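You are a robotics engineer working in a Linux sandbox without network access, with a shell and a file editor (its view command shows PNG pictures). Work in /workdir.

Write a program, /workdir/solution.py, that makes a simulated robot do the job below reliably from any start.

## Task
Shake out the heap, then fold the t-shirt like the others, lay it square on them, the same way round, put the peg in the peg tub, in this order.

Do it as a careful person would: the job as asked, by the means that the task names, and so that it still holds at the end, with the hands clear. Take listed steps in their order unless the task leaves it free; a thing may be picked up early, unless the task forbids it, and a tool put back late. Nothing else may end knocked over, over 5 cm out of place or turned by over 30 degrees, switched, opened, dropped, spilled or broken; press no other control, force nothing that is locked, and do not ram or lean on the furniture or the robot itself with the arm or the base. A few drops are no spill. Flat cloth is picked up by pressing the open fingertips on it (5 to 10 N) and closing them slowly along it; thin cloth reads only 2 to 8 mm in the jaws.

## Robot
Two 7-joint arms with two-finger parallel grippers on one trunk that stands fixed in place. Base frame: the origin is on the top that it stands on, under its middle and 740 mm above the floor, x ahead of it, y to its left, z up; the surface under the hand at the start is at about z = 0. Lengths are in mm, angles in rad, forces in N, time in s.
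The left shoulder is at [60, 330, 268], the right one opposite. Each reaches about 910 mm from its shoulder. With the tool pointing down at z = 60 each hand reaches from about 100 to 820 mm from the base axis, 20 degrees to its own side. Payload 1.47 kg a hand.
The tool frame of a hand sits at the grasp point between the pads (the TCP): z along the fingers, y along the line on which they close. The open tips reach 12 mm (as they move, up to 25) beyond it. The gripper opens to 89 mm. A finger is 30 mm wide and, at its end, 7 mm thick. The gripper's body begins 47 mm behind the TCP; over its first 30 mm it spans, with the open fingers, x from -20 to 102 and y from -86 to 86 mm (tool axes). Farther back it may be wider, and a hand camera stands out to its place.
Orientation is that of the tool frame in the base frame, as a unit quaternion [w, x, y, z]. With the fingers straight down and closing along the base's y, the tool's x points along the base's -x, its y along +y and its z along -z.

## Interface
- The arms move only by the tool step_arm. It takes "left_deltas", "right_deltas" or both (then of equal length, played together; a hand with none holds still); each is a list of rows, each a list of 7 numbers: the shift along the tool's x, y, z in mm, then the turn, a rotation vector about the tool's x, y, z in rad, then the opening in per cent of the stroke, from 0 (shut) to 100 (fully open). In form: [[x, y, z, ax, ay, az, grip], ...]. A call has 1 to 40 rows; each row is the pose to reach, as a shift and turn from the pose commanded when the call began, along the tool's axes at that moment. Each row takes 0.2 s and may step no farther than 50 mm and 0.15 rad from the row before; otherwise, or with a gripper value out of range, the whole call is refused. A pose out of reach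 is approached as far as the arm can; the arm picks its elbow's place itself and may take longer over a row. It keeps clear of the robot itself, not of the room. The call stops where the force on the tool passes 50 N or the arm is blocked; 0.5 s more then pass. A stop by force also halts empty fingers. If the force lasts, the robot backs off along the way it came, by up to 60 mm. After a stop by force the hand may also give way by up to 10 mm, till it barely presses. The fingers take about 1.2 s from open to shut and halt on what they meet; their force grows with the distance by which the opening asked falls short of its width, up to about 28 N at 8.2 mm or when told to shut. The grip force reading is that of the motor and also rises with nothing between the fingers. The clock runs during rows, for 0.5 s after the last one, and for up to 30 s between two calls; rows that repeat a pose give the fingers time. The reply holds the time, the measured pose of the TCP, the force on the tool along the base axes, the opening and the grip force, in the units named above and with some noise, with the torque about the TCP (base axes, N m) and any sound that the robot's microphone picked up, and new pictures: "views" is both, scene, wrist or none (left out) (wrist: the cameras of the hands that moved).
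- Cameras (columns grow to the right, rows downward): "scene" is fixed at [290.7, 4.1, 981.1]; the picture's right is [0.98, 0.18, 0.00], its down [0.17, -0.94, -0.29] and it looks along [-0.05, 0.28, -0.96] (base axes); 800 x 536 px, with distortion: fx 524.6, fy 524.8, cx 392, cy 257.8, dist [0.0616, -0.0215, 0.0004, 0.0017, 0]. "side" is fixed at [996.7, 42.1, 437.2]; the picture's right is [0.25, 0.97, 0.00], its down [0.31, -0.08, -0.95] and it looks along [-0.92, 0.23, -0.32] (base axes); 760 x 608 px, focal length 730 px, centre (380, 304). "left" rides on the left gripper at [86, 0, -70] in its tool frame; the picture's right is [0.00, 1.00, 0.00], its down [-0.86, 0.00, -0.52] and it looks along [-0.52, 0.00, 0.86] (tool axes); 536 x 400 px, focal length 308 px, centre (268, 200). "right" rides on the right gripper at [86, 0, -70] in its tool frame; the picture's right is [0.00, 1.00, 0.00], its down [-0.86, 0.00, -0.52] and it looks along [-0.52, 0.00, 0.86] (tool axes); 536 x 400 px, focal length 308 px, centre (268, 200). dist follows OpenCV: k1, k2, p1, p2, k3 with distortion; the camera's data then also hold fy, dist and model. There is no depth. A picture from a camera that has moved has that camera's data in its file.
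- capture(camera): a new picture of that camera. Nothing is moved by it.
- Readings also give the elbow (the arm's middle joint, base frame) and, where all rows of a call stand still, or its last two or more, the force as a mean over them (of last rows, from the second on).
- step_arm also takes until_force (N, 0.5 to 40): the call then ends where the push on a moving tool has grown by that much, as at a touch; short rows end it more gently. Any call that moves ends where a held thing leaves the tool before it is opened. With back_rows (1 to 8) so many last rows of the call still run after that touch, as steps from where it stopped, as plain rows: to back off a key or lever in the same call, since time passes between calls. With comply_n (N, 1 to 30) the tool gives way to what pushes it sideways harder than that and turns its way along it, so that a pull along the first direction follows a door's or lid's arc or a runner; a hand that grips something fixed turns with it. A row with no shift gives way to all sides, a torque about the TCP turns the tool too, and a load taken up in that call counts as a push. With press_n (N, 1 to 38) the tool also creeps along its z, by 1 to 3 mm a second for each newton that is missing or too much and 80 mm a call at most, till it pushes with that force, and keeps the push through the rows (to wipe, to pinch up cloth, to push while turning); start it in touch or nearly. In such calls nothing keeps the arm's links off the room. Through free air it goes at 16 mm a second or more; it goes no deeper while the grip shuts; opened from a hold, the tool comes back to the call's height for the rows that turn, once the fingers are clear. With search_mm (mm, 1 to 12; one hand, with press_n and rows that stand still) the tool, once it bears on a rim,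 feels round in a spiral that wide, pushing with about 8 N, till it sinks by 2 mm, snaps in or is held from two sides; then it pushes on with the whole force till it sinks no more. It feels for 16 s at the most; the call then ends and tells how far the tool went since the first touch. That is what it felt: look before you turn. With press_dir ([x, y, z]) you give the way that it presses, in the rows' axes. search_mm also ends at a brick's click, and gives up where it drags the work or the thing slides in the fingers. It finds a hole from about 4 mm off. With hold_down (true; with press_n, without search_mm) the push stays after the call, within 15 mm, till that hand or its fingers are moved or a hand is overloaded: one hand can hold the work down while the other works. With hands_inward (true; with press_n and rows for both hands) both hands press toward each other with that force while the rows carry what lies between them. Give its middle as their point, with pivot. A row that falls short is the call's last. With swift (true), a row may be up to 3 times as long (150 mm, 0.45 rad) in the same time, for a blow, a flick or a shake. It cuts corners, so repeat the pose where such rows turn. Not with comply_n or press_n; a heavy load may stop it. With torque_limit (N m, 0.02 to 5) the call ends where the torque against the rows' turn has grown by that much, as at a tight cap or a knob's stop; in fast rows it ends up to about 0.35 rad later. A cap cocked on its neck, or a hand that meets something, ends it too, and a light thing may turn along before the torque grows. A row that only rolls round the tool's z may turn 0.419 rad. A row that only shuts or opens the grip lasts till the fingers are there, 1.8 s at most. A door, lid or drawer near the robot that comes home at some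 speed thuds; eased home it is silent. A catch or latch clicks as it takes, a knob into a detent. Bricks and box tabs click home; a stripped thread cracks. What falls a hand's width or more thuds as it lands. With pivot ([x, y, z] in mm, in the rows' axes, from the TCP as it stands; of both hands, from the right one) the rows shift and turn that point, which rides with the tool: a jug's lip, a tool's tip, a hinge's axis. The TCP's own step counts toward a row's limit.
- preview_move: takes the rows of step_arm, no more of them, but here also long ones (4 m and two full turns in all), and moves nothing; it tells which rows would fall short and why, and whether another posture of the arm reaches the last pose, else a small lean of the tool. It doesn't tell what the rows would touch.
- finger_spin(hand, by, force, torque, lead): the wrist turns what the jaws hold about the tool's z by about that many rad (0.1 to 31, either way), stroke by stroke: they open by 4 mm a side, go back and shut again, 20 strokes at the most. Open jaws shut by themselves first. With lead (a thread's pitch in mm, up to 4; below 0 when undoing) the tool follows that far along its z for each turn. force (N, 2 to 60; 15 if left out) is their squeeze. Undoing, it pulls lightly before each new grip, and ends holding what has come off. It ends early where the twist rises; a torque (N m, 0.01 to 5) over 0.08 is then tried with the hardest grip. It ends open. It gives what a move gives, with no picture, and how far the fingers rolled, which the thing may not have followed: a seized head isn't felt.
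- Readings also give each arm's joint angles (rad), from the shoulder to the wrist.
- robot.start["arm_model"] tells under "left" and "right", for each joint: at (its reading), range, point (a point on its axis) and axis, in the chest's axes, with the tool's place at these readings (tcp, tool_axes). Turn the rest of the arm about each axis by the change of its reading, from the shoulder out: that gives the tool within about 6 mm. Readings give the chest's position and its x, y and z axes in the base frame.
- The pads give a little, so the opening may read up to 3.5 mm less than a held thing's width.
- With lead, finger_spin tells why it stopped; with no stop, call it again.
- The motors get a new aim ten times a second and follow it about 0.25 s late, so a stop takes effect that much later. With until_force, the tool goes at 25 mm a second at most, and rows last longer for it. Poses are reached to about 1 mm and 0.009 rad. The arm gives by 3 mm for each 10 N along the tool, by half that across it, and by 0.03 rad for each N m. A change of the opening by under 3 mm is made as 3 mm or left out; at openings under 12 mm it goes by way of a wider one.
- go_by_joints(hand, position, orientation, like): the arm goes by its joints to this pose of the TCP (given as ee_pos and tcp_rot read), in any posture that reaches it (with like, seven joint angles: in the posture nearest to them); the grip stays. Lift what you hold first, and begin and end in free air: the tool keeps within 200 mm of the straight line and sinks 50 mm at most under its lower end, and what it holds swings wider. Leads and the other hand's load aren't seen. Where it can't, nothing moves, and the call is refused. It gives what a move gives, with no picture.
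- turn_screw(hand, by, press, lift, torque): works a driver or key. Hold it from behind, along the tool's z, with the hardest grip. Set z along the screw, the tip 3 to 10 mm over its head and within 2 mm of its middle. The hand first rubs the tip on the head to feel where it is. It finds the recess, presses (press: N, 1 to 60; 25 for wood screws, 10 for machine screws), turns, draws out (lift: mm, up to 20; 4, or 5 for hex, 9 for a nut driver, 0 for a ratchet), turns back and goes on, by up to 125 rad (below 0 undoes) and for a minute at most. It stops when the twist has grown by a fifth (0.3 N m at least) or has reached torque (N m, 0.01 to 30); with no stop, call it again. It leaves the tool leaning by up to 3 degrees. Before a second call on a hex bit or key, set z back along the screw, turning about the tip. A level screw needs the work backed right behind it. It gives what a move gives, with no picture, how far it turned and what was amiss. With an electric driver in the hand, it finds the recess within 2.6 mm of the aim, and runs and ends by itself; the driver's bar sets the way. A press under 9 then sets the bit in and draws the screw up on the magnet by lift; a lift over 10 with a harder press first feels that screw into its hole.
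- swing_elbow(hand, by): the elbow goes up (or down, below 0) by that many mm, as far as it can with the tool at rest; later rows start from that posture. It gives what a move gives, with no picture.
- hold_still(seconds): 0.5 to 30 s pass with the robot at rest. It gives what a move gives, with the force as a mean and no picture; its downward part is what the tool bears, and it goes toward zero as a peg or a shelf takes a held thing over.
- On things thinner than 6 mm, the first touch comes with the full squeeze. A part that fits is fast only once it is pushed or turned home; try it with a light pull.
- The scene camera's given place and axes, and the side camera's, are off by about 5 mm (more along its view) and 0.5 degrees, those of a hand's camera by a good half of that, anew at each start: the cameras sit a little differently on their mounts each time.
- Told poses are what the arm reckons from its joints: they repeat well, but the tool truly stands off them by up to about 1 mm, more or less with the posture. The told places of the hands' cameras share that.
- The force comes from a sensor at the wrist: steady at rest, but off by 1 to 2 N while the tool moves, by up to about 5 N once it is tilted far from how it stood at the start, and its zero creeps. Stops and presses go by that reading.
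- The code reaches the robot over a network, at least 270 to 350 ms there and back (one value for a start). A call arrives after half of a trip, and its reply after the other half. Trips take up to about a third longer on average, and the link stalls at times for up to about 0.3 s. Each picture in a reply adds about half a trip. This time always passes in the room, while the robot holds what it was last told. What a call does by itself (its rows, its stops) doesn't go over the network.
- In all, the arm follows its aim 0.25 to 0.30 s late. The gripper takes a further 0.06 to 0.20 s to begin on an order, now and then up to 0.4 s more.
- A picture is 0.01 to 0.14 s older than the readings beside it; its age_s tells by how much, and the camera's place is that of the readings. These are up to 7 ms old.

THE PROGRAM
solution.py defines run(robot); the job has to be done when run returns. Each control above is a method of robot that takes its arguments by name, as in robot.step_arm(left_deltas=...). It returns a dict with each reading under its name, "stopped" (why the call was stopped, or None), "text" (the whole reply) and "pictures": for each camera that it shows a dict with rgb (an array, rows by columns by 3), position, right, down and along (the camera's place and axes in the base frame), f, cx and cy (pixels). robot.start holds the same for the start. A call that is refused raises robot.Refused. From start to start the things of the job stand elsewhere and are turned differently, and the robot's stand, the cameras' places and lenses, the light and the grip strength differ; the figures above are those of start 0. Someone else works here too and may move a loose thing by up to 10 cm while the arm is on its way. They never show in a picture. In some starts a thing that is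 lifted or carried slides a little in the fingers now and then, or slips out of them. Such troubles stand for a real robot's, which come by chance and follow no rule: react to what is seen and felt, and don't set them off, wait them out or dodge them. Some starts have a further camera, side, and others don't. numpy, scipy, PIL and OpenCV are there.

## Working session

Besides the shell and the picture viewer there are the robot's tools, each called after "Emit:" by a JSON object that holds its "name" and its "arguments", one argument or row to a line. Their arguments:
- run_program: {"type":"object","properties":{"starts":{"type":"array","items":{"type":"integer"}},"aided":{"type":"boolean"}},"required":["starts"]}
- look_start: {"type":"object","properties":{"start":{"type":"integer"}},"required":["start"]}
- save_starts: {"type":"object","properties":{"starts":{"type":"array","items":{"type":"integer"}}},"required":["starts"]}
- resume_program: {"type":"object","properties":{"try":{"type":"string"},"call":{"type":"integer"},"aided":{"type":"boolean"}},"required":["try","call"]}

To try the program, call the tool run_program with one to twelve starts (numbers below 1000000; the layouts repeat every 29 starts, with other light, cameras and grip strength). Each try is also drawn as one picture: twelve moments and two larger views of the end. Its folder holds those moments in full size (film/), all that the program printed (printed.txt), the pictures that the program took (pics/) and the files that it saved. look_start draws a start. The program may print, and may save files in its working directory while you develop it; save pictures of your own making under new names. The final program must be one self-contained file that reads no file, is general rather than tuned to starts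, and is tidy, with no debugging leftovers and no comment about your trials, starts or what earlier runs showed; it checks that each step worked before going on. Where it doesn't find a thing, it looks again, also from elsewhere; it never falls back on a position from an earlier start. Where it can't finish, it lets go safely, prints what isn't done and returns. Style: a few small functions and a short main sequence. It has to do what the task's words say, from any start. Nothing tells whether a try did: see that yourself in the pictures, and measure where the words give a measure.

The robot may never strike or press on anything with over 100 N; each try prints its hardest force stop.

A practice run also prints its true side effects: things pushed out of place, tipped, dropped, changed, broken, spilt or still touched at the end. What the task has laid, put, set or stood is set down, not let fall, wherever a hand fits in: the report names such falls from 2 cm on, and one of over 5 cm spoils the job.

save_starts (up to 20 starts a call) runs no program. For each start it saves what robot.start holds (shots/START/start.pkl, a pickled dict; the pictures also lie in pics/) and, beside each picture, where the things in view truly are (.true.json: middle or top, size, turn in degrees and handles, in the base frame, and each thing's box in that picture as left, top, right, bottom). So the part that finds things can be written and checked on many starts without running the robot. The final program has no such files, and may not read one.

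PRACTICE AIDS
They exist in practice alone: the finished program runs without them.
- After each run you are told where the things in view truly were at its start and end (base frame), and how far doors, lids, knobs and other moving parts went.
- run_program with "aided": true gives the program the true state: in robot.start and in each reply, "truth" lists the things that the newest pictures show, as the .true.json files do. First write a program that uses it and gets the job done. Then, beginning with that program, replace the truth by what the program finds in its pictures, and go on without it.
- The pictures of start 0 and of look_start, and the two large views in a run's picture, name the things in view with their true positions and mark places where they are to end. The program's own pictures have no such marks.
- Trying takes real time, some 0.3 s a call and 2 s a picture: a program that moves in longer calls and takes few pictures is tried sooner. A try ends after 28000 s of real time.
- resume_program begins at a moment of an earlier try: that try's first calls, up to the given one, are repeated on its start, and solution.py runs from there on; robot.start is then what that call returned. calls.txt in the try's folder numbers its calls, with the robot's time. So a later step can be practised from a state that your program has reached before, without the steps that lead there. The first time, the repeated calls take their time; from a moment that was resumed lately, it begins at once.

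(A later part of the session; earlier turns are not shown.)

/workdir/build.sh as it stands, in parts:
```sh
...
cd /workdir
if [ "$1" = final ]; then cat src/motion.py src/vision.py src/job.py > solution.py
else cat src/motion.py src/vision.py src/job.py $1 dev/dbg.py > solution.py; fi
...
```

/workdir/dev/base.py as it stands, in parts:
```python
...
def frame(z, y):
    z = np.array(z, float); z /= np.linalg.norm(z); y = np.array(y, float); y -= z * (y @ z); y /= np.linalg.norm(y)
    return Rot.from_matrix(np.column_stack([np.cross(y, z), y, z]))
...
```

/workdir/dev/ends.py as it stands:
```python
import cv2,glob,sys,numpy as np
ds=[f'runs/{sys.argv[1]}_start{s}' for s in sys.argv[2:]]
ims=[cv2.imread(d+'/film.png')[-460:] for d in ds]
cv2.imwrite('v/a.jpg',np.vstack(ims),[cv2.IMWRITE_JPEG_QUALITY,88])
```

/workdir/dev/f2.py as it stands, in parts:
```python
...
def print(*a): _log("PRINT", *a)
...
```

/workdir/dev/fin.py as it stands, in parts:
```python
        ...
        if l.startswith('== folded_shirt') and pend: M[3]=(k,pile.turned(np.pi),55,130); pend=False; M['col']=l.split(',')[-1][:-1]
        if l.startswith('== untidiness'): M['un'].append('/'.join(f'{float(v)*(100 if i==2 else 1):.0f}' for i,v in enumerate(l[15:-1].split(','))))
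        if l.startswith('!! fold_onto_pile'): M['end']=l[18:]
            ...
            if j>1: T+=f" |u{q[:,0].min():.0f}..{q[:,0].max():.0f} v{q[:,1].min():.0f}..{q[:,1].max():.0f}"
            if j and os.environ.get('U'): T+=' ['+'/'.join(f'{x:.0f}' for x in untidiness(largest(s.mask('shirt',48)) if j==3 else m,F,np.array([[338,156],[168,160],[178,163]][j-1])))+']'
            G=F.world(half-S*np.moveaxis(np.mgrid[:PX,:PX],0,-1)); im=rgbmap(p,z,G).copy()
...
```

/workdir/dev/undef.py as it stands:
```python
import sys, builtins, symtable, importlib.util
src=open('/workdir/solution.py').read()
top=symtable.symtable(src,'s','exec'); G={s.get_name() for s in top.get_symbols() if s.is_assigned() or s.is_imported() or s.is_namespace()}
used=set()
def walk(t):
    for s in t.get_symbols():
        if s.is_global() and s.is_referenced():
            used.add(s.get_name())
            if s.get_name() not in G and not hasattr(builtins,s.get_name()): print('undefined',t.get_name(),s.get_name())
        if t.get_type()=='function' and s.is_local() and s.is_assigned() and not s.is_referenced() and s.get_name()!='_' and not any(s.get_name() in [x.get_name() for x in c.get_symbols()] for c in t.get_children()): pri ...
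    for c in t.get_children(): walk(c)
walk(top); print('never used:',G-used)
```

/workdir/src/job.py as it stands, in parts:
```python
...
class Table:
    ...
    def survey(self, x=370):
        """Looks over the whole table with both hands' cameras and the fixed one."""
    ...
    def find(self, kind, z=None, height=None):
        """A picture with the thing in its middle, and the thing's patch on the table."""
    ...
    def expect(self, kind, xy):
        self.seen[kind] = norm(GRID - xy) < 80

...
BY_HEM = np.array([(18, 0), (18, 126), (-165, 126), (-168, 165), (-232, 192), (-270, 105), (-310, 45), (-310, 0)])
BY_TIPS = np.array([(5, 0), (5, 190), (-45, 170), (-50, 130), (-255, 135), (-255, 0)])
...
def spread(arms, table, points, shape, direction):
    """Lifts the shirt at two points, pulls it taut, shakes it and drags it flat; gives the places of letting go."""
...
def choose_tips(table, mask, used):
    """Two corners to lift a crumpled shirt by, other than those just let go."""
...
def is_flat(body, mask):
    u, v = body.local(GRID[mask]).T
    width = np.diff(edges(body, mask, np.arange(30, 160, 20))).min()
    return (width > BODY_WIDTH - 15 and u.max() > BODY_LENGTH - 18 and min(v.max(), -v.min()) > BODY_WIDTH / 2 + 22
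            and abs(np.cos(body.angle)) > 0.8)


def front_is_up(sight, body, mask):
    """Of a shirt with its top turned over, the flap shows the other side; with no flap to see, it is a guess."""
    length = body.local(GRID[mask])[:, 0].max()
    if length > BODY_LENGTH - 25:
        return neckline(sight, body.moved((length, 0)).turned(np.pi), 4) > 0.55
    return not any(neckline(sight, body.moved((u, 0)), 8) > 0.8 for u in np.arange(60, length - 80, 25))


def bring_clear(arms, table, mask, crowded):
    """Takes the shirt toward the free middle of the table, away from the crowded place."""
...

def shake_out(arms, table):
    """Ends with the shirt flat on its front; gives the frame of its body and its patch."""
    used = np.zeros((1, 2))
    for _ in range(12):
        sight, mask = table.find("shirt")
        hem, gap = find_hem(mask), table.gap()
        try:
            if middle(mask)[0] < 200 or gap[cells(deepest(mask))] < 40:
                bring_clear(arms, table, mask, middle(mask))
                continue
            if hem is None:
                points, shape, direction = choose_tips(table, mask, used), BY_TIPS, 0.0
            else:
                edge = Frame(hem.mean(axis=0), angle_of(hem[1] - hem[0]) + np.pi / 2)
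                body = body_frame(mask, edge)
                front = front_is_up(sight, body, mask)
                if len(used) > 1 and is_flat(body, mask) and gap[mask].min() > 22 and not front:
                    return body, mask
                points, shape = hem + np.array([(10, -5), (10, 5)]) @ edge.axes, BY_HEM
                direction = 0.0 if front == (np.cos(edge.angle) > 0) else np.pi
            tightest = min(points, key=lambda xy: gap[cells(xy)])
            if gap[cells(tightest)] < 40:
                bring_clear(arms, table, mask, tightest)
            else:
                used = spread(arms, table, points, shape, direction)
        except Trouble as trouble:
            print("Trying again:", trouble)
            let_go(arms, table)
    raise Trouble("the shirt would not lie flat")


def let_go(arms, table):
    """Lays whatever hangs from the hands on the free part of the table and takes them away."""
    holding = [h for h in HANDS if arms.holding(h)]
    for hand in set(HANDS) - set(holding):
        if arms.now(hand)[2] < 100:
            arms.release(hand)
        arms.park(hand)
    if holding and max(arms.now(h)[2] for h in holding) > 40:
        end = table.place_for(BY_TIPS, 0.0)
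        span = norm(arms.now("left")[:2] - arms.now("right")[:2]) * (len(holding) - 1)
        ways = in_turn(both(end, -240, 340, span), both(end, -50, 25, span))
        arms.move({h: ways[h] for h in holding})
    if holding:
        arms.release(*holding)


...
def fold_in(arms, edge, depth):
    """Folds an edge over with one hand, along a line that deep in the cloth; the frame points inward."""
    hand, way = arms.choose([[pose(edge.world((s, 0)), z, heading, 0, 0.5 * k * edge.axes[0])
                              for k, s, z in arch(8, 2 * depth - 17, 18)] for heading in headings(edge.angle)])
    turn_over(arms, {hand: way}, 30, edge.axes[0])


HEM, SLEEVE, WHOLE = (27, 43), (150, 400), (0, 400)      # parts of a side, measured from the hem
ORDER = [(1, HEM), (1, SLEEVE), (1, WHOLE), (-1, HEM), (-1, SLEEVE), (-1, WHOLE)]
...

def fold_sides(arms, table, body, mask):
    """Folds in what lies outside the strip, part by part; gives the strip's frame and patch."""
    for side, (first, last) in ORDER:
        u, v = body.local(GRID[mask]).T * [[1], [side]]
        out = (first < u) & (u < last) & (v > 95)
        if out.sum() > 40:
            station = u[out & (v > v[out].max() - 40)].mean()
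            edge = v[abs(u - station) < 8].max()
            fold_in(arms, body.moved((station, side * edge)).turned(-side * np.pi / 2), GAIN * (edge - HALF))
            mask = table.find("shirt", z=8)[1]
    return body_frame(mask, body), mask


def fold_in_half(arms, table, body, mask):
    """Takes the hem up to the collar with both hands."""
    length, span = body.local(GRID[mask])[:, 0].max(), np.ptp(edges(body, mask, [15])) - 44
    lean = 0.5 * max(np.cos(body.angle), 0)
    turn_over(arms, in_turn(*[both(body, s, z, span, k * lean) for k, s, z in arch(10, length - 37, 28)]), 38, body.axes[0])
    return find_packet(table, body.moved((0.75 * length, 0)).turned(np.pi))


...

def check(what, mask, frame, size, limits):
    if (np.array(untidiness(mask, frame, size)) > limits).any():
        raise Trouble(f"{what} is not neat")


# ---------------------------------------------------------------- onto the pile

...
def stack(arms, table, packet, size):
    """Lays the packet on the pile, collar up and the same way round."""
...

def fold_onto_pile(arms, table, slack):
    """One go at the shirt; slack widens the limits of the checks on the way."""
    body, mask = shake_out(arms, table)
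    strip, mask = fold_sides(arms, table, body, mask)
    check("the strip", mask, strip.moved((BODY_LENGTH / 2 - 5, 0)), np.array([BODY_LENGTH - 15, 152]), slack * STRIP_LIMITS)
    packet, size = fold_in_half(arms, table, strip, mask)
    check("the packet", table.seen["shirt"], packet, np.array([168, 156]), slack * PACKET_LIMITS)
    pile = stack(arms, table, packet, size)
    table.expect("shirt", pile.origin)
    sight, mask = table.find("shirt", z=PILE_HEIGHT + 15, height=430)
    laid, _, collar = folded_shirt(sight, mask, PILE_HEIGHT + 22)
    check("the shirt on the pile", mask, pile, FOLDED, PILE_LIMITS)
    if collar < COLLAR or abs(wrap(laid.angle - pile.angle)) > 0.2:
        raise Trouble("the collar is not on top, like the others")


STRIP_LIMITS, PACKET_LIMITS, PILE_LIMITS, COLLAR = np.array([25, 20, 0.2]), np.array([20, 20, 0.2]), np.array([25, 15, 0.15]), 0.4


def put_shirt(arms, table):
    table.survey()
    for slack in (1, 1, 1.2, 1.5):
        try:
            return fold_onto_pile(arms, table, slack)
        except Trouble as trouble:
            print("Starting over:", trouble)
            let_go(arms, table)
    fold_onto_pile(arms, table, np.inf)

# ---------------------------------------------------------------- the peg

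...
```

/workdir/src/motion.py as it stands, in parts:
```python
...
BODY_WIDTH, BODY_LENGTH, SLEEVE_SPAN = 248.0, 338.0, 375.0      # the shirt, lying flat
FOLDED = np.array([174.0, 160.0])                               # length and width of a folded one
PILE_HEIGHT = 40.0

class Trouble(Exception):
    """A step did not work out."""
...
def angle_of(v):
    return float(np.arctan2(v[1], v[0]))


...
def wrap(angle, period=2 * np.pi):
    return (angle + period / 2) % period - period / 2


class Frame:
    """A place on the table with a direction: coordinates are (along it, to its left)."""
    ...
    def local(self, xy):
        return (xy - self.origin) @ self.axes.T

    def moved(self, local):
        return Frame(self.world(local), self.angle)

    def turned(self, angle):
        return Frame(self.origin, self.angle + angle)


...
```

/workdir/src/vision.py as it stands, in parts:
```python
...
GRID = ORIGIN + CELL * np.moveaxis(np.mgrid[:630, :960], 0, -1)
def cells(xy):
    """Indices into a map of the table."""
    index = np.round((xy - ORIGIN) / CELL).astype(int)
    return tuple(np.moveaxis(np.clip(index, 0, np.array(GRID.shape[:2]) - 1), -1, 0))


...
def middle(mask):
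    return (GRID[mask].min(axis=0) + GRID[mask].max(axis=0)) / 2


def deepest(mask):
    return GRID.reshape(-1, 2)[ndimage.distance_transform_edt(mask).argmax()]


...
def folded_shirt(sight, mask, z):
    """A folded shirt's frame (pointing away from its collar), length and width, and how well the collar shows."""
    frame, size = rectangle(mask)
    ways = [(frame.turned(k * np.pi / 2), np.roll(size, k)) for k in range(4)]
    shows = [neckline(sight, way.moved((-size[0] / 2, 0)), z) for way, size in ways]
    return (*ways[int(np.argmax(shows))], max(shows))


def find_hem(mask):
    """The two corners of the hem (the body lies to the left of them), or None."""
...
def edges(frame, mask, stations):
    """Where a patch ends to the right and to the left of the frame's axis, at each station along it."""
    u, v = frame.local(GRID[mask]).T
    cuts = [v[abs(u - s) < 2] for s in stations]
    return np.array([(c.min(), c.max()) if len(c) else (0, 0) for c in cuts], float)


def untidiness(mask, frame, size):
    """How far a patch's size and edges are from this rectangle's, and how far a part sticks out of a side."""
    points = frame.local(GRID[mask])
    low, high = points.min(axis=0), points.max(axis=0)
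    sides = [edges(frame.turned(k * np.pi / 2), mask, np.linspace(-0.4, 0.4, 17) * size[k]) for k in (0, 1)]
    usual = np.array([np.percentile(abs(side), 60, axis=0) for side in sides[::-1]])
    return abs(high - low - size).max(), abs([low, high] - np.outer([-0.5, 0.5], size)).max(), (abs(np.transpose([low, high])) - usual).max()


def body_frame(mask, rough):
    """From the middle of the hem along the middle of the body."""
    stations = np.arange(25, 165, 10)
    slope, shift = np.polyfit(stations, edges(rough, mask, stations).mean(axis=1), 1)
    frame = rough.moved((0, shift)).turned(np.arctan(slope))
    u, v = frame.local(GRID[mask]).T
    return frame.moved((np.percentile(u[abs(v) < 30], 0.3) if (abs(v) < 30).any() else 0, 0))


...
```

View /workdir/v/a.jpg

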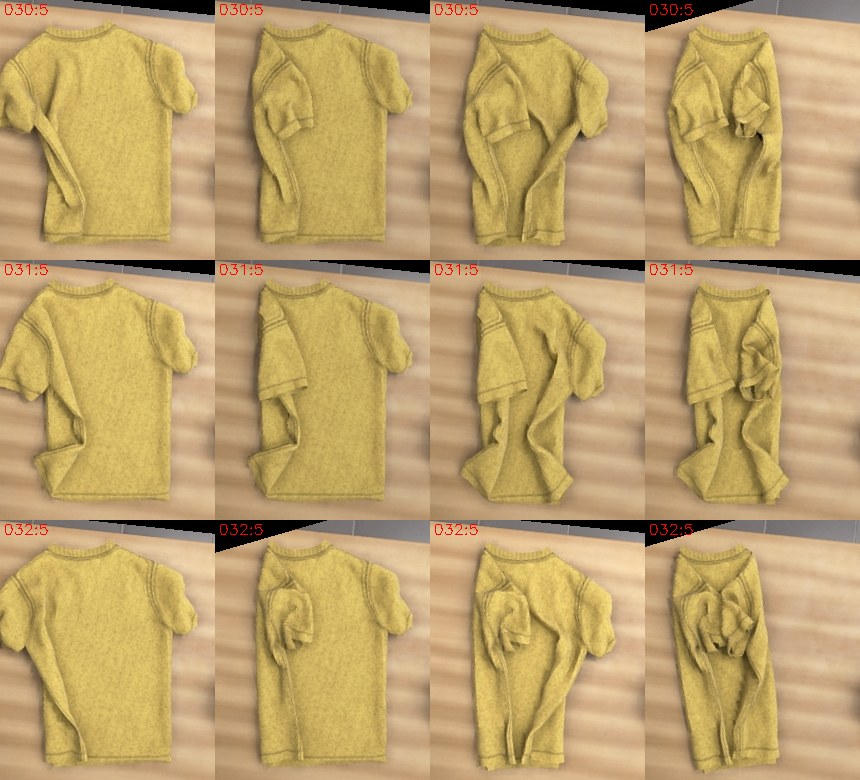

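```bash
cd /workdir
python3 - <<'E'
j=open('src/job.py').read()
old=j[j.index('HEM, SLEEVE, WHOLE ='):j.index('def fold_in_half')]
new='''def fold_sides(arms, table, body, mask):
    """Folds in each side: hem corner, sleeve, and whatever is still out; gives the strip's frame and patch."""
    for side in (1, -1):
        for first, last in ((27, 43), (150, BODY_LENGTH), (0, BODY_LENGTH)):
            u, v = body.local(GRID[mask]).T * [[1], [side]]
            out = (first < u) & (u < last) & (v > 100)
            if out.sum() > 30:
                station = u[out & (v > v[out].max() - 40)].mean()
                edge = v[abs(u - station) < 8].max()
                fold_in(arms, body.moved((station, side * edge)).turned(-side * np.pi / 2), 0.95 * edge - 60)
                mask = table.find("shirt", z=8)[1]
    return body_frame(mask, body), mask


'''
j=j.replace(old,new)
old=j[j.index('def shake_out'):j.index('def let_go')]
new='''def shake_out(arms, table):
    """Ends with the shirt flat on its front; gives the frame of its body and its patch."""
    used, hem_lays = np.zeros((1, 2)), 0
    for _ in range(25):
        sight, mask = table.find("shirt")
        hem, gap = find_hem(mask), table.gap()
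        try:
            if middle(mask)[0] < 200 or gap[cells(deepest(mask))] < 40:
                bring_clear(arms, table, mask, middle(mask))
                continue
            if hem is not None:
                edge = Frame(hem.mean(axis=0), angle_of(hem[1] - hem[0]) + np.pi / 2)
                body = body_frame(mask, edge)
                flat, front = is_flat(body, mask), front_is_up(sight, body, mask)
                if len(used) > 1 and flat and not front and gap[mask].min() > 22:
                    return body, mask
            # Held off its side seams, a hem never gives a flat shirt: then other corners get a turn
            if hem is not None and (flat or hem_lays < 2):
                points, shape = hem + np.array([(10, -5), (10, 5)]) @ edge.axes, BY_HEM
                direction = 0.0 if front == (np.cos(edge.angle) > 0) else np.pi
            else:
                points, shape, direction = choose_tips(table, mask, used), BY_TIPS, 0.0
            tightest = min(points, key=lambda xy: gap[cells(xy)])
            if gap[cells(tightest)] < 40:
                bring_clear(arms, table, mask, tightest)
            else:
                used = spread(arms, table, points, shape, direction)
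                hem_lays = hem_lays + 1 if shape is BY_HEM else 0
        except Trouble as trouble:
            print("Trying again:", trouble)
            let_go(arms, table)
    raise Trouble("the shirt would not lie flat")


'''
j=j.replace(old,new)
old=j[j.index('def check('):j.index('# ---------------------------------------------------------------- onto the pile')]
j=j.replace(old,'''def check(what, mask, frame, size, slack):
    if (np.array(untidiness(mask, frame, size)) > slack * NEAT).any():
        raise Trouble(f"{what} is not neat")


''')
old=j[j.index('def fold_onto_pile'):j.index('# ---------------------------------------------------------------- the peg')]
new='''def fold_onto_pile(arms, table, slack):
    """One go at the shirt; slack scales the limits of the checks."""
    strip, mask = fold_sides(arms, table, *shake_out(arms, table))
    check("the strip", mask, strip.moved((STRIP[0] / 2, 0)), STRIP, 1.8 * slack)
    packet, size = fold_in_half(arms, table, strip, mask)
    check("the packet", table.seen["shirt"], packet, FOLDED - 5, 1.4 * slack)
    pile = stack(arms, table, packet, size)
    table.expect("shirt", pile.origin)
    sight, mask = table.find("shirt", z=PILE_HEIGHT + 10, height=430)
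    check("the shirt on the pile", mask, pile, FOLDED, slack)
    laid, _, collar = folded_shirt(sight, mask, PILE_HEIGHT + 22)
    if collar < 0.5 or abs(wrap(laid.angle - pile.angle)) > 0.2:
        raise Trouble("the collar is not on top, like the others")


def put_shirt(arms, table):
    table.survey()
    for slack in (0.8, 0.85, 0.9, 1):
        try:
            return fold_onto_pile(arms, table, slack)
        except Trouble as trouble:
            print("Starting over:", trouble)
            let_go(arms, table)
    fold_onto_pile(arms, table, 1)


'''
j=j.replace(old,new)
open('src/job.py','w').write(j)
m=open('src/motion.py').read()
m=m.replace('''FOLDED = np.array([174.0, 160.0])                               # length and width of a folded one
''','''STRIP = np.array([335.0, 150.0])                                # length and width with its sides folded in
FOLDED = np.array([176.0, 161.0])                               # and folded like those on the pile
NEAT = np.array([25.0, 25.0, 18.0])                             # limits for size, edges and parts sticking out
''')
open('src/motion.py','w').write(m)
v=open('src/vision.py').read()
old=v[v.index('def untidiness'):v.index('def body_frame')]
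new='''def untidiness(mask, frame, size):
    """How far a patch's size and edges are from this rectangle's, and how far a part sticks out of a side."""
    points = frame.local(GRID[mask])
    low, high = points.min(axis=0), points.max(axis=0)
    right, left = np.percentile(abs(edges(frame, mask, np.linspace(-0.4, 0.4, 17) * size[0])), 60, axis=0)
    return abs(high - low - size).max(), abs(np.array([low + size / 2, high - size / 2])).max(), max(-low[1] - right, high[1] - left)


'''
v=v.replace(old,new)
open('src/vision.py','w').write(v)
s=open('dev/fin.py').read()
s=s.replace("s.mask('shirt',48)","s.mask('shirt',50)").replace("[[338,156],[168,160],[178,163]]","[STRIP,FOLDED-5,FOLDED]").replace("*(100 if i==2 else 1)","")
open('dev/fin.py','w').write(s)
E
U=1 python3 dev/fin.py 027 | sed -E 's/w\[[^]]*\]//; s/\|u[^ ]* v[^ ]*//g; s/\] [0-9].*/]/' | cut -c1-70
echo 'def print(*a): _log("PRINT", *a)' > dev/f0.py; ./build.sh dev/f0.py; python3 dev/undef.py | grep -v unused
```

```text
   5.0 TH       53,72  [15/11/4]  [18/9/9]  [14/13/7]
   5.1 cTTHHTHH 53,72  [24/14/5]  [20/11/6]  [20/15/5]
  12.0 TTcTTcTH 60,72  [16/8/5]  [7/5/9]  [6/5/3]
  12.1 cTTHHHHHHHHH 60,72  the shirt would not lie flat
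  13.0 TH       60,72  [14/8/5]  [9/5/8]  [6/10/4]
  13.1 cTTTTTTH 53,72  [23/14/5]  [12/6/7]  [9/7/7]
  14.0 TH       60,72  [17/11/8]  [10/6/4]  [26/14/4]
  14.1 cTTHH    60,72  [28/14/10]  [20/11/9]  [31/24/4]
  21.0 THH      53,72  [21/11/2]  [10/5/3]  [12/11/5]
  21.1 cTTHHH   60,72  [12/6/4]  [5/4/3]  [10/10/3]
  24.0 TH       53,72  [23/12/5]  [16/9/9]  [17/16/5]
  24.1 cTHHTTTTTHHH 60,72  the shirt would not lie flat
  25.0 TTTH     60,72  [15/11/5]  [9/5/7]  [12/8/4]
  25.1 cTTH     53,72  [31/15/6]  [25/13/8]  [22/11/7]
  28.0 THH      53,72  [12/8/5]  [16/12/14]  [41/32/10]
  28.1 cTH      53,72  [16/8/6]  [14/8/13]  [34/29/14]
931 solution.py
never used: {'_LOG'}
```

Emit:
{"name": "run_program", "arguments": {
  "starts": [40,45,29,30,31,32,33,35,36,44],
  "aided": true
}}

```text
start 40: the program ran to its end; ended at 513 s after 200 calls; force stops 0; side effects: none; picture: runs/033_start40/film.png
truly, at the start (base frame, mm): yellow t-shirt middle [108.0, 152.0, 32.0], its own corners (two of the hem, then the upper outer ends) [[163.0, 188.0, 2.0], [124.0, 173.0, 2.0], [29.0, 201.0, 4.0], [144.0, 60.0, 1.0]], the middle of its top edge [28.0, 107.0, 9.0], 25% lying open; peg middle [25.0, -212.0, 8.0], turned 134.0 degrees; peg tub top [180.0, -141.0, 4.0], turned -61.0 degrees; peg tub middle [180.0, -141.0, 25.0], turned -61.0 degrees; washing basket middle [449.0, -409.0, 38.0], turned -174.0 degrees
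truly, at the end (base frame, mm): yellow t-shirt middle [85.0, 509.0, 53.0], its own corners (two of the hem, then the upper outer ends) [[165.0, 542.0, 52.0], [172.0, 504.0, 50.0], [62.0, 505.0, 58.0], [53.0, 527.0, 50.0]], the middle of its top edge [173.0, 524.0, 53.0], 26% lying open; peg middle [184.0, -135.0, 12.0], turned 120.0 degrees; peg tub top [179.0, -142.0, 4.0], turned -62.0 degrees; washing basket middle [449.0, -409.0, 38.0], turned -174.0 degrees; folded teal t-shirt middle [93.0, 513.0, 30.0], turned -86.0 degrees; peg tub middle [179.0, -142.0, 25.0], turned -62.0 degrees

start 45: the program ran to its end; ended at 573 s after 283 calls; force stops 0; side effects: none; picture: runs/033_start45/film.png
truly, at the start (base frame, mm): yellow t-shirt middle [158.0, 152.0, 32.0], its own corners (two of the hem, then the upper outer ends) [[213.0, 188.0, 2.0], [173.0, 173.0, 2.0], [79.0, 202.0, 4.0], [194.0, 60.0, 1.0]], the middle of its top edge [78.0, 107.0, 9.0], 25% lying open; peg middle [53.0, -221.0, 8.0], turned -154.0 degrees; peg tub top [222.0, -170.0, 4.0], turned -50.0 degrees; washing basket middle [491.0, -327.0, 38.0], turned -177.0 degrees; peg tub middle [222.0, -170.0, 25.0], turned -50.0 degrees
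truly, at the end (base frame, mm): yellow t-shirt middle [123.0, 524.0, 53.0], its own corners (two of the hem, then the upper outer ends) [[201.0, 533.0, 61.0], [214.0, 477.0, 48.0], [87.0, 530.0, 48.0], [102.0, 543.0, 48.0]], the middle of its top edge [207.0, 504.0, 48.0], 27% lying open; peg middle [57.0, -287.0, 8.0], turned -150.0 degrees; peg tub top [222.0, -170.0, 4.0], turned -50.0 degrees; washing basket middle [491.0, -327.0, 38.0], turned -177.0 degrees; peg tub middle [222.0, -170.0, 25.0], turned -50.0 degrees; folded teal t-shirt middle [136.0, 531.0, 30.0], turned -98.0 degrees; folded pink t-shirt middle [146.0, 526.0, 10.0], turned -101.0 degrees

start 29: the program ran to its end; ended at 434 s after 183 calls; force stops 0; side effects: none; picture: runs/033_start29/film.png
truly, at the start (base frame, mm): yellow t-shirt middle [342.0, 98.0, 32.0], its own corners (two of the hem, then the upper outer ends) [[287.0, 62.0, 2.0], [326.0, 77.0, 2.0], [421.0, 48.0, 4.0], [306.0, 190.0, 1.0]], the middle of its top edge [422.0, 143.0, 9.0], 25% lying open; peg middle [388.0, 448.0, 8.0], turned -173.0 degrees; peg tub top [217.0, 509.0, 4.0], turned 90.0 degrees; folded teal t-shirt middle [354.0, -163.0, 30.0], turned 96.0 degrees; peg tub middle [217.0, 509.0, 25.0], turned 90.0 degrees; folded pink t-shirt middle [344.0, -171.0, 10.0], turned 94.0 degrees
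truly, at the end (base frame, mm): yellow t-shirt middle [370.0, -158.0, 53.0], its own corners (two of the hem, then the upper outer ends) [[308.0, -204.0, 51.0], [317.0, -136.0, 55.0], [384.0, -190.0, 57.0], [347.0, -136.0, 52.0]], the middle of its top edge [273.0, -169.0, 42.0], 28% lying open; peg middle [218.0, 510.0, 12.0], turned 179.0 degrees; peg tub top [217.0, 509.0, 4.0], turned 90.0 degrees; folded teal t-shirt middle [354.0, -163.0, 30.0], turned 96.0 degrees; folded pink t-shirt middle [344.0, -171.0, 10.0], turned 94.0 degrees; peg tub middle [217.0, 509.0, 25.0], turned 90.0 degrees

start 30: the program ran to its end; ended at 436 s after 183 calls; force stops 0; side effects: none; picture: runs/033_start30/film.png
truly, at the start (base frame, mm): yellow t-shirt middle [342.0, 98.0, 32.0], its own corners (two of the hem, then the upper outer ends) [[287.0, 62.0, 2.0], [326.0, 77.0, 2.0], [421.0, 48.0, 4.0], [306.0, 190.0, 1.0]], the middle of its top edge [422.0, 143.0, 9.0], 25% lying open; peg middle [413.0, 447.0, 8.0], turned -132.0 degrees; peg tub top [250.0, 490.0, 4.0], turned 91.0 degrees; peg tub middle [250.0, 490.0, 25.0], turned 91.0 degrees; folded teal t-shirt middle [366.0, -183.0, 30.0], turned 72.0 degrees; folded pink t-shirt middle [357.0, -177.0, 10.0], turned 69.0 degrees
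truly, at the end (base frame, mm): yellow t-shirt middle [384.0, -189.0, 54.0], its own corners (two of the hem, then the upper outer ends) [[316.0, -170.0, 54.0], [322.0, -144.0, 49.0], [401.0, -225.0, 59.0], [385.0, -163.0, 50.0]], the middle of its top edge [293.0, -150.0, 42.0], 28% lying open; peg middle [249.0, 490.0, 12.0], turned -89.0 degrees; peg tub top [250.0, 490.0, 4.0], turned 91.0 degrees; folded teal t-shirt middle [366.0, -184.0, 30.0], turned 72.0 degrees; peg tub middle [250.0, 490.0, 25.0], turned 91.0 degrees; folded pink t-shirt middle [357.0, -178.0, 10.0], turned 70.0 degrees

start 31: the program ran to its end; ended at 426 s after 189 calls; force stops 0; side effects: none; picture: runs/033_start31/film.png
truly, at the start (base frame, mm): yellow t-shirt middle [342.0, 98.0, 32.0], its own corners (two of the hem, then the upper outer ends) [[287.0, 62.0, 2.0], [326.0, 77.0, 2.0], [421.0, 48.0, 4.0], [306.0, 190.0, 1.0]], the middle of its top edge [422.0, 143.0, 9.0], 25% lying open; peg middle [401.0, 465.0, 8.0], turned 155.0 degrees; peg tub top [269.0, 509.0, 4.0], turned 86.0 degrees; folded teal t-shirt middle [407.0, -210.0, 30.0], turned 61.0 degrees; folded pink t-shirt middle [399.0, -209.0, 10.0], turned 58.0 degrees; peg tub middle [269.0, 509.0, 25.0], turned 86.0 degrees
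truly, at the end (base frame, mm): yellow t-shirt middle [420.0, -215.0, 55.0], its own corners (two of the hem, then the upper outer ends) [[342.0, -206.0, 59.0], [380.0, -162.0, 59.0], [421.0, -238.0, 51.0], [422.0, -196.0, 50.0]], the middle of its top edge [342.0, -171.0, 43.0], 29% lying open; peg middle [267.0, 511.0, 12.0], turned 174.0 degrees; peg tub top [269.0, 509.0, 4.0], turned 86.0 degrees; folded teal t-shirt middle [407.0, -210.0, 30.0], turned 61.0 degrees; folded pink t-shirt middle [399.0, -209.0, 10.0], turned 58.0 degrees; peg tub middle [269.0, 509.0, 25.0], turned 86.0 degrees

start 32: the program ran to its end; ended at 427 s after 183 calls; force stops 0; side effects: none; picture: runs/033_start32/film.png
truly, at the start (base frame, mm): yellow t-shirt middle [342.0, 98.0, 32.0], its own corners (two of the hem, then the upper outer ends) [[287.0, 62.0, 2.0], [326.0, 77.0, 2.0], [421.0, 48.0, 4.0], [306.0, 190.0, 1.0]], the middle of its top edge [422.0, 143.0, 9.0], 25% lying open; peg middle [402.0, 425.0, 8.0], turned -108.0 degrees; peg tub top [285.0, 460.0, 4.0], turned 90.0 degrees; peg tub middle [285.0, 460.0, 25.0], turned 90.0 degrees; folded teal t-shirt middle [343.0, -175.0, 30.0], turned 98.0 degrees; folded pink t-shirt middle [334.0, -185.0, 10.0], turned 96.0 degrees
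truly, at the end (base frame, mm): yellow t-shirt middle [365.0, -168.0, 54.0], its own corners (two of the hem, then the upper outer ends) [[295.0, -217.0, 50.0], [296.0, -141.0, 55.0], [384.0, -193.0, 51.0], [355.0, -143.0, 52.0]], the middle of its top edge [271.0, -170.0, 42.0], 27% lying open; peg middle [286.0, 461.0, 12.0], turned -88.0 degrees; peg tub top [285.0, 460.0, 4.0], turned 90.0 degrees; peg tub middle [285.0, 460.0, 25.0], turned 90.0 degrees; folded teal t-shirt middle [344.0, -175.0, 30.0], turned 98.0 degrees; folded pink t-shirt middle [334.0, -185.0, 10.0], turned 96.0 degrees

start 33: the program ran to its end; ended at 478 s after 203 calls; force stops 0; side effects: none; picture: runs/033_start33/film.png
truly, at the start (base frame, mm): yellow t-shirt middle [292.0, 148.0, 32.0], its own corners (two of the hem, then the upper outer ends) [[237.0, 112.0, 2.0], [276.0, 127.0, 2.0], [371.0, 98.0, 4.0], [256.0, 240.0, 1.0]], the middle of its top edge [372.0, 193.0, 9.0], 25% lying open; peg middle [384.0, 469.0, 8.0], turned 72.0 degrees; peg tub top [189.0, 532.0, 4.0], turned 90.0 degrees; folded teal t-shirt middle [283.0, -124.0, 30.0], turned 59.0 degrees; folded pink t-shirt middle [275.0, -123.0, 10.0], turned 57.0 degrees; peg tub middle [189.0, 532.0, 25.0], turned 90.0 degrees
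truly, at the end (base frame, mm): yellow t-shirt middle [294.0, -133.0, 54.0], its own corners (two of the hem, then the upper outer ends) [[207.0, -128.0, 50.0], [249.0, -87.0, 51.0], [272.0, -155.0, 56.0], [299.0, -110.0, 54.0]], the middle of its top edge [213.0, -91.0, 42.0], 29% lying open; peg middle [192.0, 533.0, 12.0], turned 89.0 degrees; peg tub top [189.0, 532.0, 4.0], turned 90.0 degrees; peg tub middle [189.0, 532.0, 25.0], turned 90.0 degrees; folded teal t-shirt middle [283.0, -124.0, 30.0], turned 59.0 degrees; folded pink t-shirt middle [275.0, -123.0, 10.0], turned 57.0 degrees

start 35: the program ran to its end; ended at 854 s after 353 calls; force stops 0; side effects: none; picture: runs/033_start35/film.png
truly, at the start (base frame, mm): yellow t-shirt middle [328.0, 122.0, 32.0], its own corners (two of the hem, then the upper outer ends) [[383.0, 158.0, 2.0], [344.0, 143.0, 2.0], [249.0, 171.0, 4.0], [364.0, 30.0, 1.0]], the middle of its top edge [248.0, 77.0, 9.0], 25% lying open; peg middle [480.0, 417.0, 8.0], turned -108.0 degrees; peg tub top [285.0, 461.0, 4.0], turned 66.0 degrees; peg tub middle [285.0, 461.0, 25.0], turned 66.0 degrees; folded teal t-shirt middle [333.0, -168.0, 30.0], turned 54.0 degrees; folded pink t-shirt middle [325.0, -170.0, 10.0], turned 52.0 degrees
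truly, at the end (base frame, mm): yellow t-shirt middle [339.0, -175.0, 56.0], its own corners (two of the hem, then the upper outer ends) [[248.0, -162.0, 42.0], [322.0, -93.0, 42.0], [350.0, -192.0, 52.0], [348.0, -148.0, 56.0]], the middle of its top edge [262.0, -129.0, 42.0], 29% lying open; peg middle [284.0, 461.0, 12.0], turned -112.0 degrees; peg tub top [285.0, 461.0, 4.0], turned 66.0 degrees; peg tub middle [285.0, 461.0, 25.0], turned 66.0 degrees; folded teal t-shirt middle [333.0, -168.0, 30.0], turned 54.0 degrees; folded pink t-shirt middle [325.0, -170.0, 10.0], turned 52.0 degrees
truly, parts that move: mailer right front ear turns from 90 (shut) to 0 (open) degrees: -0 at the start, -0 to -0 on the way, -0 at the end; mailer front wall turns from 90 (shut) to 0 (open) degrees: 0 at the start, 0 to 0 on the way, 0 at the end; mailer left front ear turns from 90 (shut) to 0 (open) degrees: -0 at the start, -0 to -0 on the way, -0 at the end

start 36: the program ran to its end; ended at 500 s after 212 calls; force stops 0; side effects: none; picture: runs/033_start36/film.png
truly, at the start (base frame, mm): yellow t-shirt middle [278.0, 72.0, 32.0], its own corners (two of the hem, then the upper outer ends) [[333.0, 108.0, 2.0], [294.0, 93.0, 2.0], [199.0, 121.0, 4.0], [314.0, -20.0, 1.0]], the middle of its top edge [198.0, 27.0, 9.0], 25% lying open; peg middle [362.0, 393.0, 8.0], turned 122.0 degrees; peg tub top [225.0, 392.0, 4.0], turned 109.0 degrees; peg tub middle [225.0, 392.0, 25.0], turned 109.0 degrees
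truly, at the end (base frame, mm): yellow t-shirt middle [321.0, -287.0, 56.0], its own corners (two of the hem, then the upper outer ends) [[234.0, -283.0, 48.0], [289.0, -219.0, 50.0], [281.0, -269.0, 63.0], [345.0, -286.0, 47.0]], the middle of its top edge [247.0, -240.0, 42.0], 29% lying open; peg middle [227.0, 394.0, 12.0], turned 108.0 degrees; peg tub top [225.0, 393.0, 4.0], turned 109.0 degrees; folded teal t-shirt middle [313.0, -280.0, 30.0], turned 57.0 degrees; folded pink t-shirt middle [305.0, -280.0, 10.0], turned 54.0 degrees; peg tub middle [225.0, 393.0, 25.0], turned 109.0 degrees

start 44: the program ran to its end; ended at 480 s after 195 calls; force stops 0; side effects: none; picture: runs/033_start44/film.png
truly, at the start (base frame, mm): yellow t-shirt middle [378.0, 172.0, 32.0], its own corners (two of the hem, then the upper outer ends) [[433.0, 208.0, 2.0], [394.0, 193.0, 2.0], [299.0, 221.0, 4.0], [414.0, 80.0, 1.0]], the middle of its top edge [298.0, 127.0, 9.0], 25% lying open; peg middle [521.0, 506.0, 8.0], turned 63.0 degrees; peg tub top [395.0, 536.0, 4.0], turned 175.0 degrees; folded teal t-shirt middle [388.0, -134.0, 30.0], turned 66.0 degrees; peg tub middle [395.0, 536.0, 25.0], turned 175.0 degrees; folded pink t-shirt middle [380.0, -131.0, 10.0], turned 63.0 degrees; washing basket middle [132.0, 583.0, 38.0], turned 21.0 degrees
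truly, at the end (base frame, mm): yellow t-shirt middle [410.0, -138.0, 54.0], its own corners (two of the hem, then the upper outer ends) [[309.0, -161.0, 48.0], [373.0, -78.0, 52.0], [418.0, -174.0, 54.0], [439.0, -124.0, 49.0]], the middle of its top edge [326.0, -81.0, 42.0], 29% lying open; peg middle [396.0, 534.0, 12.0], turned 87.0 degrees; peg tub top [395.0, 536.0, 4.0], turned 175.0 degrees; peg tub middle [395.0, 536.0, 25.0], turned 175.0 degrees; folded teal t-shirt middle [388.0, -134.0, 30.0], turned 65.0 degrees; folded pink t-shirt middle [380.0, -131.0, 10.0], turned 63.0 degrees
truly, parts that move: mailer right front ear turns from 90 (shut) to 0 (open) degrees: -0 at the start, -0 to -0 on the way, -0 at the end; mailer front wall turns from 90 (shut) to 0 (open) degrees: 0 at the start, 0 to 0 on the way, 0 at the end; mailer left front ear turns from 90 (shut) to 0 (open) degrees: -0 at the start, -0 to -0 on the way, -0 at the end
```

```bash
cd /workdir && python3 dev/fin.py 033; grep -hE "PRINT|REFUSED|Traceback" runs/033_*/log.txt | cut -c1-170 | sort | uniq -c
```

```text
  29.0 TH        w[136 151 156 153 139] |u-82..82 v-81..79 |u-90..90 v-80..79 16/10/5 7/4/7 5/3/3 0.99 ok
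  30.0 TH        w[129 152 157 150 134] |u-84..86 v-80..79 |u-90..87 v-80..81 15/10/4 4/3/9 4/3/5 0.99 ok
  31.0 TH        w[137 155 170 168 155] |u-85..85 v-84..85 |u-89..89 v-86..82 23/16/5 13/7/4 9/7/2 1.00 ok
  32.0 TH        w[130 149 154 153 141] |u-82..85 v-81..81 |u-92..79 v-86..78 16/8/6 6/4/3 4/10/5 1.00 ok
  33.0 TH        w[137 149 161 156 146] |u-83..82 v-79..77 |u-85..96 v-80..83 13/9/3 6/3/5 8/9/1 1.00 ok
  35.0 TH        w[137 153 167 158 141] |u-81..83 v-93..91 19/11/6 28/15/9  the packet is not neat
  35.1 TTTH      w[122 148 163 164 151] |u-83..84 v-83..86 |u-86..91 v-87..88 18/11/5 13/8/9 17/9/3 1.00 ok
  36.0 THH       w[140 148 163 157 140] |u-83..84 v-85..82 |u-87..87 v-84..85 15/11/6 10/7/7 10/5/3 1.00 ok
  40.0 cTH       w[143 149 147 141 135] |u-82..82 v-75..74 |u-89..94 v-75..77 18/12/2 8/4/3 9/6/2 0.99 ok
  44.0 THH       w[141 154 162 151 134] |u-81..84 v-84..82 |u-90..87 v-85..85 15/10/6 10/5/12 11/6/12 0.98 ok
  45.0 cTH       w[143 143 149 146 131] |u-83..83 v-77..76 |u-88..85 v-87..73 12/8/3 5/2/9 1/8/5 1.00 ok
      1 PRINT Not done: putting the peg in its tub (the peg is not in its tub)
      1 PRINT Starting over: the packet is not neat
      1 PRINT Trying again: stopped in row 7 (left hand): the held thing left the tool; the commanded pose is now the measured one
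      2 PRINT Trying again: the peg is no longer where it was
      5 PRINT Trying again: the peg was not found
      5 REFUSED go_by_joints it found no way there; nothing moved
```

View /workdir/v/a.jpg

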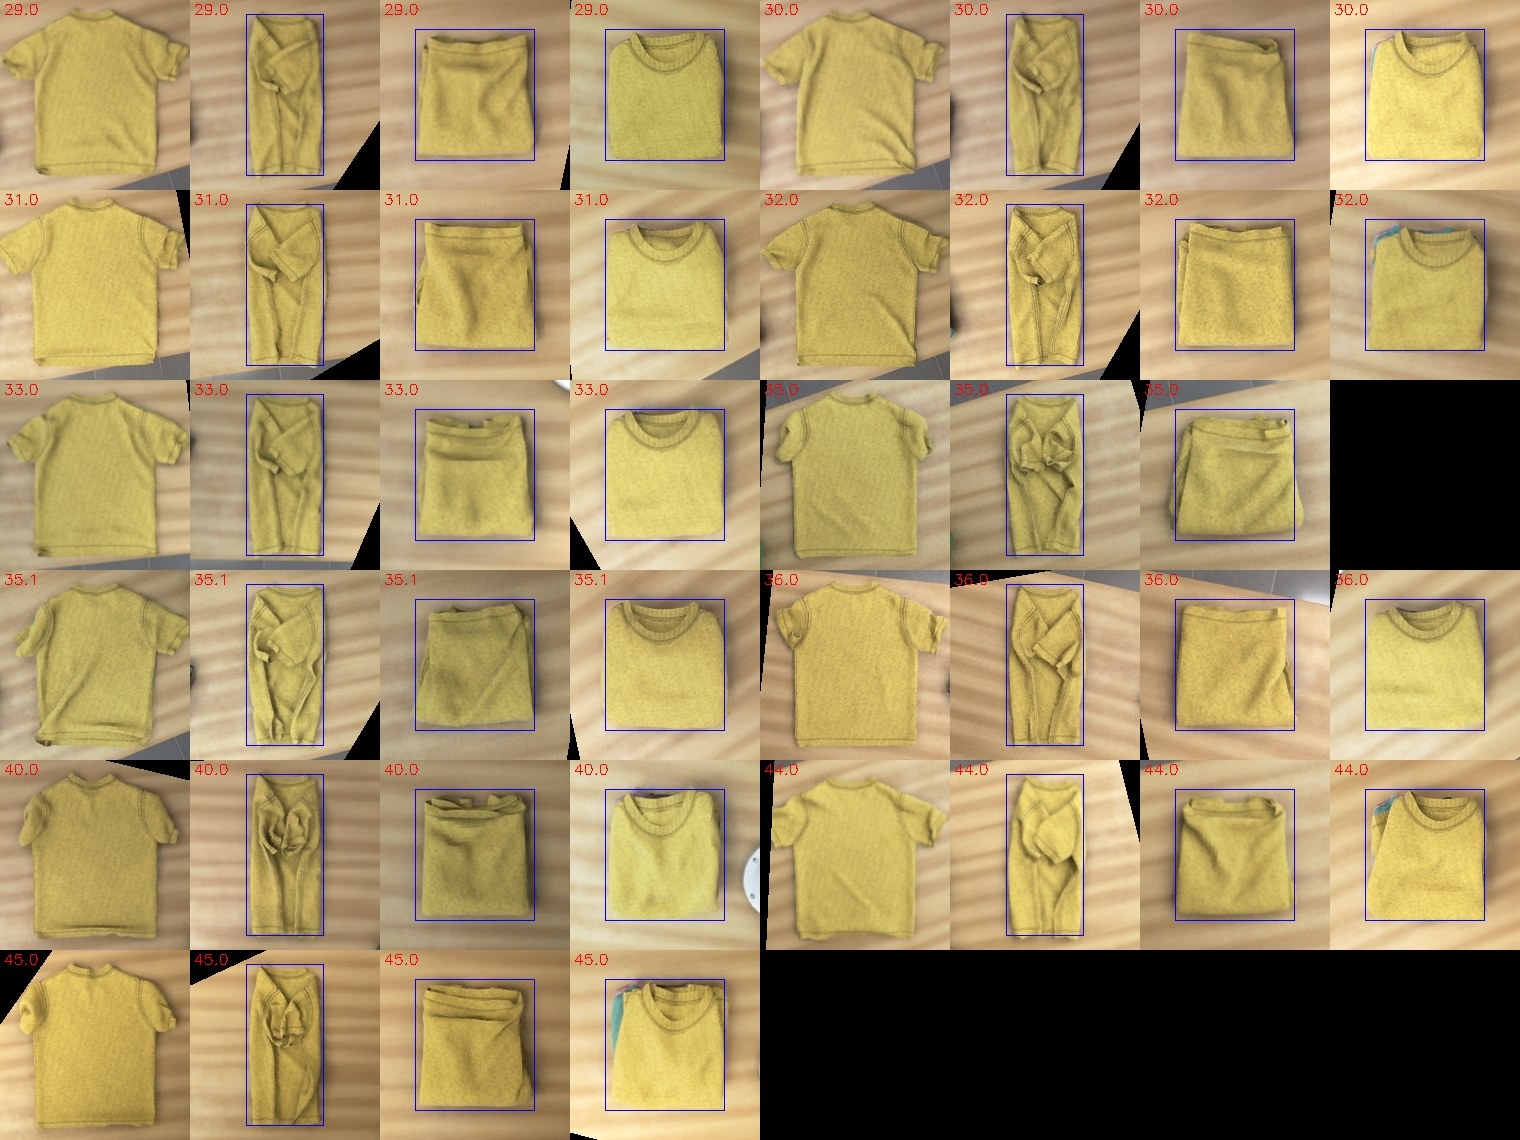

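```bash
cd /workdir && awk '/>> put_peg/{f=1} f' runs/033_start45/log.txt | cut -c1-135 | sed 's/\[\[.*//' | head -24; echo; awk '/>> carry_peg/{f=1} f' runs/033_start40/log.txt | cut -c1-135 | sed 's/\[\[.*//' | head -16; grep -lE "held thing left|no longer" runs/033*/log.txt; grep -c "drag_up" runs/033_start4[05]/log.txt; ls runs/033_start45/pics | tail -102 | grep png | head -8
```

```text
>> put_peg (,)
178 go_b 432.5 l[410, 380, 315] F[0.9, 0.0, -0.7] w88.7 e[-11, 318, 557] r[410, -380, 316] F[0.4, 0.4, 0.6] w88.7 e[-12, -319, 557]  
179 step 434.1 l[410, 380, 316] F[0.6, 0.0, -0.6] w88.7 e[-13, 317, 556]  
180 go_b 436.6 l[410, 380, 316] F[0.6, -0.2, -0.7] w88.7 e[-14, 317, 556] r[233, -95, 266] F[0.2, 0.7, 0.1] w88.7 e[-3, -365, 557]  
181 step 438.1 r[234, -95, 266] F[0.1, 0.8, 0.2] w88.7 e[-3, -365, 557]  
182 capture {'camera': 'right'}
== rectangle (F(220,-168,40),[107.2, 107.7])
183 go_b 445.8 l[410, 380, 316] F[0.6, -0.1, -0.4] w88.7 e[-13, 317, 556] r[158, -176, 255] F[1.2, 0.1, 0.2] w88.7 e[18, -441, 541] ['t
184 step 447.3 r[158, -176, 256] F[1.1, 0.1, 0.2] w88.7 e[18, -441, 541] ['the right forearm leant on something, up to 14 N', 'hardest 
185 capture {'camera': 'right'}
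>> carry_peg (,,F(55,-218,-154),F(220,-168,40))
186 go_b 451.6 l[410, 380, 316] F[0.7, -0.1, -0.3] w88.7 e[-14, 317, 556] r[54, -201, 180] F[0.0, 1.2, 0.1] w88.7 e[77, -401, 557] ['th
187 step 453.1 r[54, -201, 180] F[0.0, 1.2, 0.0] w48.7 e[77, -401, 557] ['hardest press of base, trunk or arm so far: 34 N'] 
188 step 455.2 r[53, -207, 59] F[-0.1, 1.0, -0.1] w48.7 e[74, -404, 556] ['hardest press of base, trunk or arm so far: 34 N'] 
189 capture {'camera': 'right'}
!! carry_peg the peg is no longer where it was
PRINT Trying again: the peg is no longer where it was
190 step 458.8 r[52, -180, 181] F[-0.2, 1.0, -0.1] w48.7 e[76, -417, 552] ['hardest press of base, trunk or arm so far: 34 N'] 
191 go_b 462.1 l[410, 380, 316] F[0.7, -0.2, -0.5] w88.7 e[-13, 317, 556] r[274, -190, 266] F[0.6, -0.1, 0.4] w48.7 e[-41, -392, 541] [
192 step 463.6 r[274, -190, 266] F[0.7, 0.0, 0.6] w88.7 e[-39, -391, 542] ['hardest press of base, trunk or arm so far: 34 N'] 
193 capture {'camera': 'right'}
== rectangle (F(226,-168,40),[107.3, 108.0])
194 go_b 466.4 l[410, 380, 316] F[0.7, -0.2, -0.5] w88.7 e[-14, 317, 556] r[173, -173, 256] F[0.9, -0.2, 0.2] w88.7 e[4, -437, 540] ['t
195 step 468.1 r[159, -175, 255] F[1.0, 0.2, 0.1] w88.7 e[10, -436, 542] ['hardest press of base, trunk or arm so far: 34 N', 'stops so

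>> carry_peg (,,F(24,-216,-46),F(182,-143,29))
REFUSED go_by_joints it found no way there; nothing moved
186 step 483.2 r[21, -198, 182] F[-0.5, -0.2, 0.4] w48.8 e[37, -412, 553] ["right hand out of reach, approached as far as the arm can: 
187 step 485.3 r[21, -205, 59] F[-0.5, 0.3, 0.6] w48.8 e[38, -417, 552] ['hardest press of base, trunk or arm so far: 56 N', 'stops so 
188 capture {'camera': 'right'}
189 step 488.5 r[20, -205, 33] F[0.0, 0.1, 2.5] w49.1 e[38, -400, 556] ['hardest press of base, trunk or arm so far: 56 N', 'stops so f
190 step 490.8 r[20, -206, 33] F[-0.3, 0.0, 0.7] w17.6 e[38, -398, 557] ['hardest press of base, trunk or arm so far: 56 N', 'stops so 
191 step 493.4 r[184, -140, 94] F[0.1, 0.3, 0.3] w17.6 e[17, -427, 546] ['hardest press of base, trunk or arm so far: 56 N', 'stops so 
192 step 496.6 r[182, -142, 46] F[-0.2, 0.1, 0.6] w0.0 e[28, -406, 554] ['hardest press of base, trunk or arm so far: 56 N', 'stops so 
193 step 500.5 r[187, -136, 176] F[-0.1, 0.2, -0.1] w34.0 e[19, -428, 546] ['hardest press of base, trunk or arm so far: 56 N', 'stops 
<< carry_peg None
194 go_b 502.0 l[410, 380, 315] F[0.1, -0.2, -0.2] w88.7 e[-13, 319, 556] r[237, -121, 266] F[0.2, 0.0, 0.0] w34.0 e[34, -411, 553] ['h
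195 step 504.1 r[236, -120, 266] F[0.0, 0.2, 0.1] w88.4 e[35, -409, 554] ['hardest press of base, trunk or arm so far: 56 N', 'stops so
196 capture {'camera': 'right'}
== rectangle (F(179,-144,28),[109.7, 110.2])
<< put_peg None
runs/033_start33/log.txt
runs/033_start36/log.txt
runs/033_start45/log.txt
runs/033_start40/log.txt:2
runs/033_start45/log.txt:2
048_left.png
052_left.png
055_left.png
080_left.png
083_left.png
106_left.png
110_left.png
122_left.png
```

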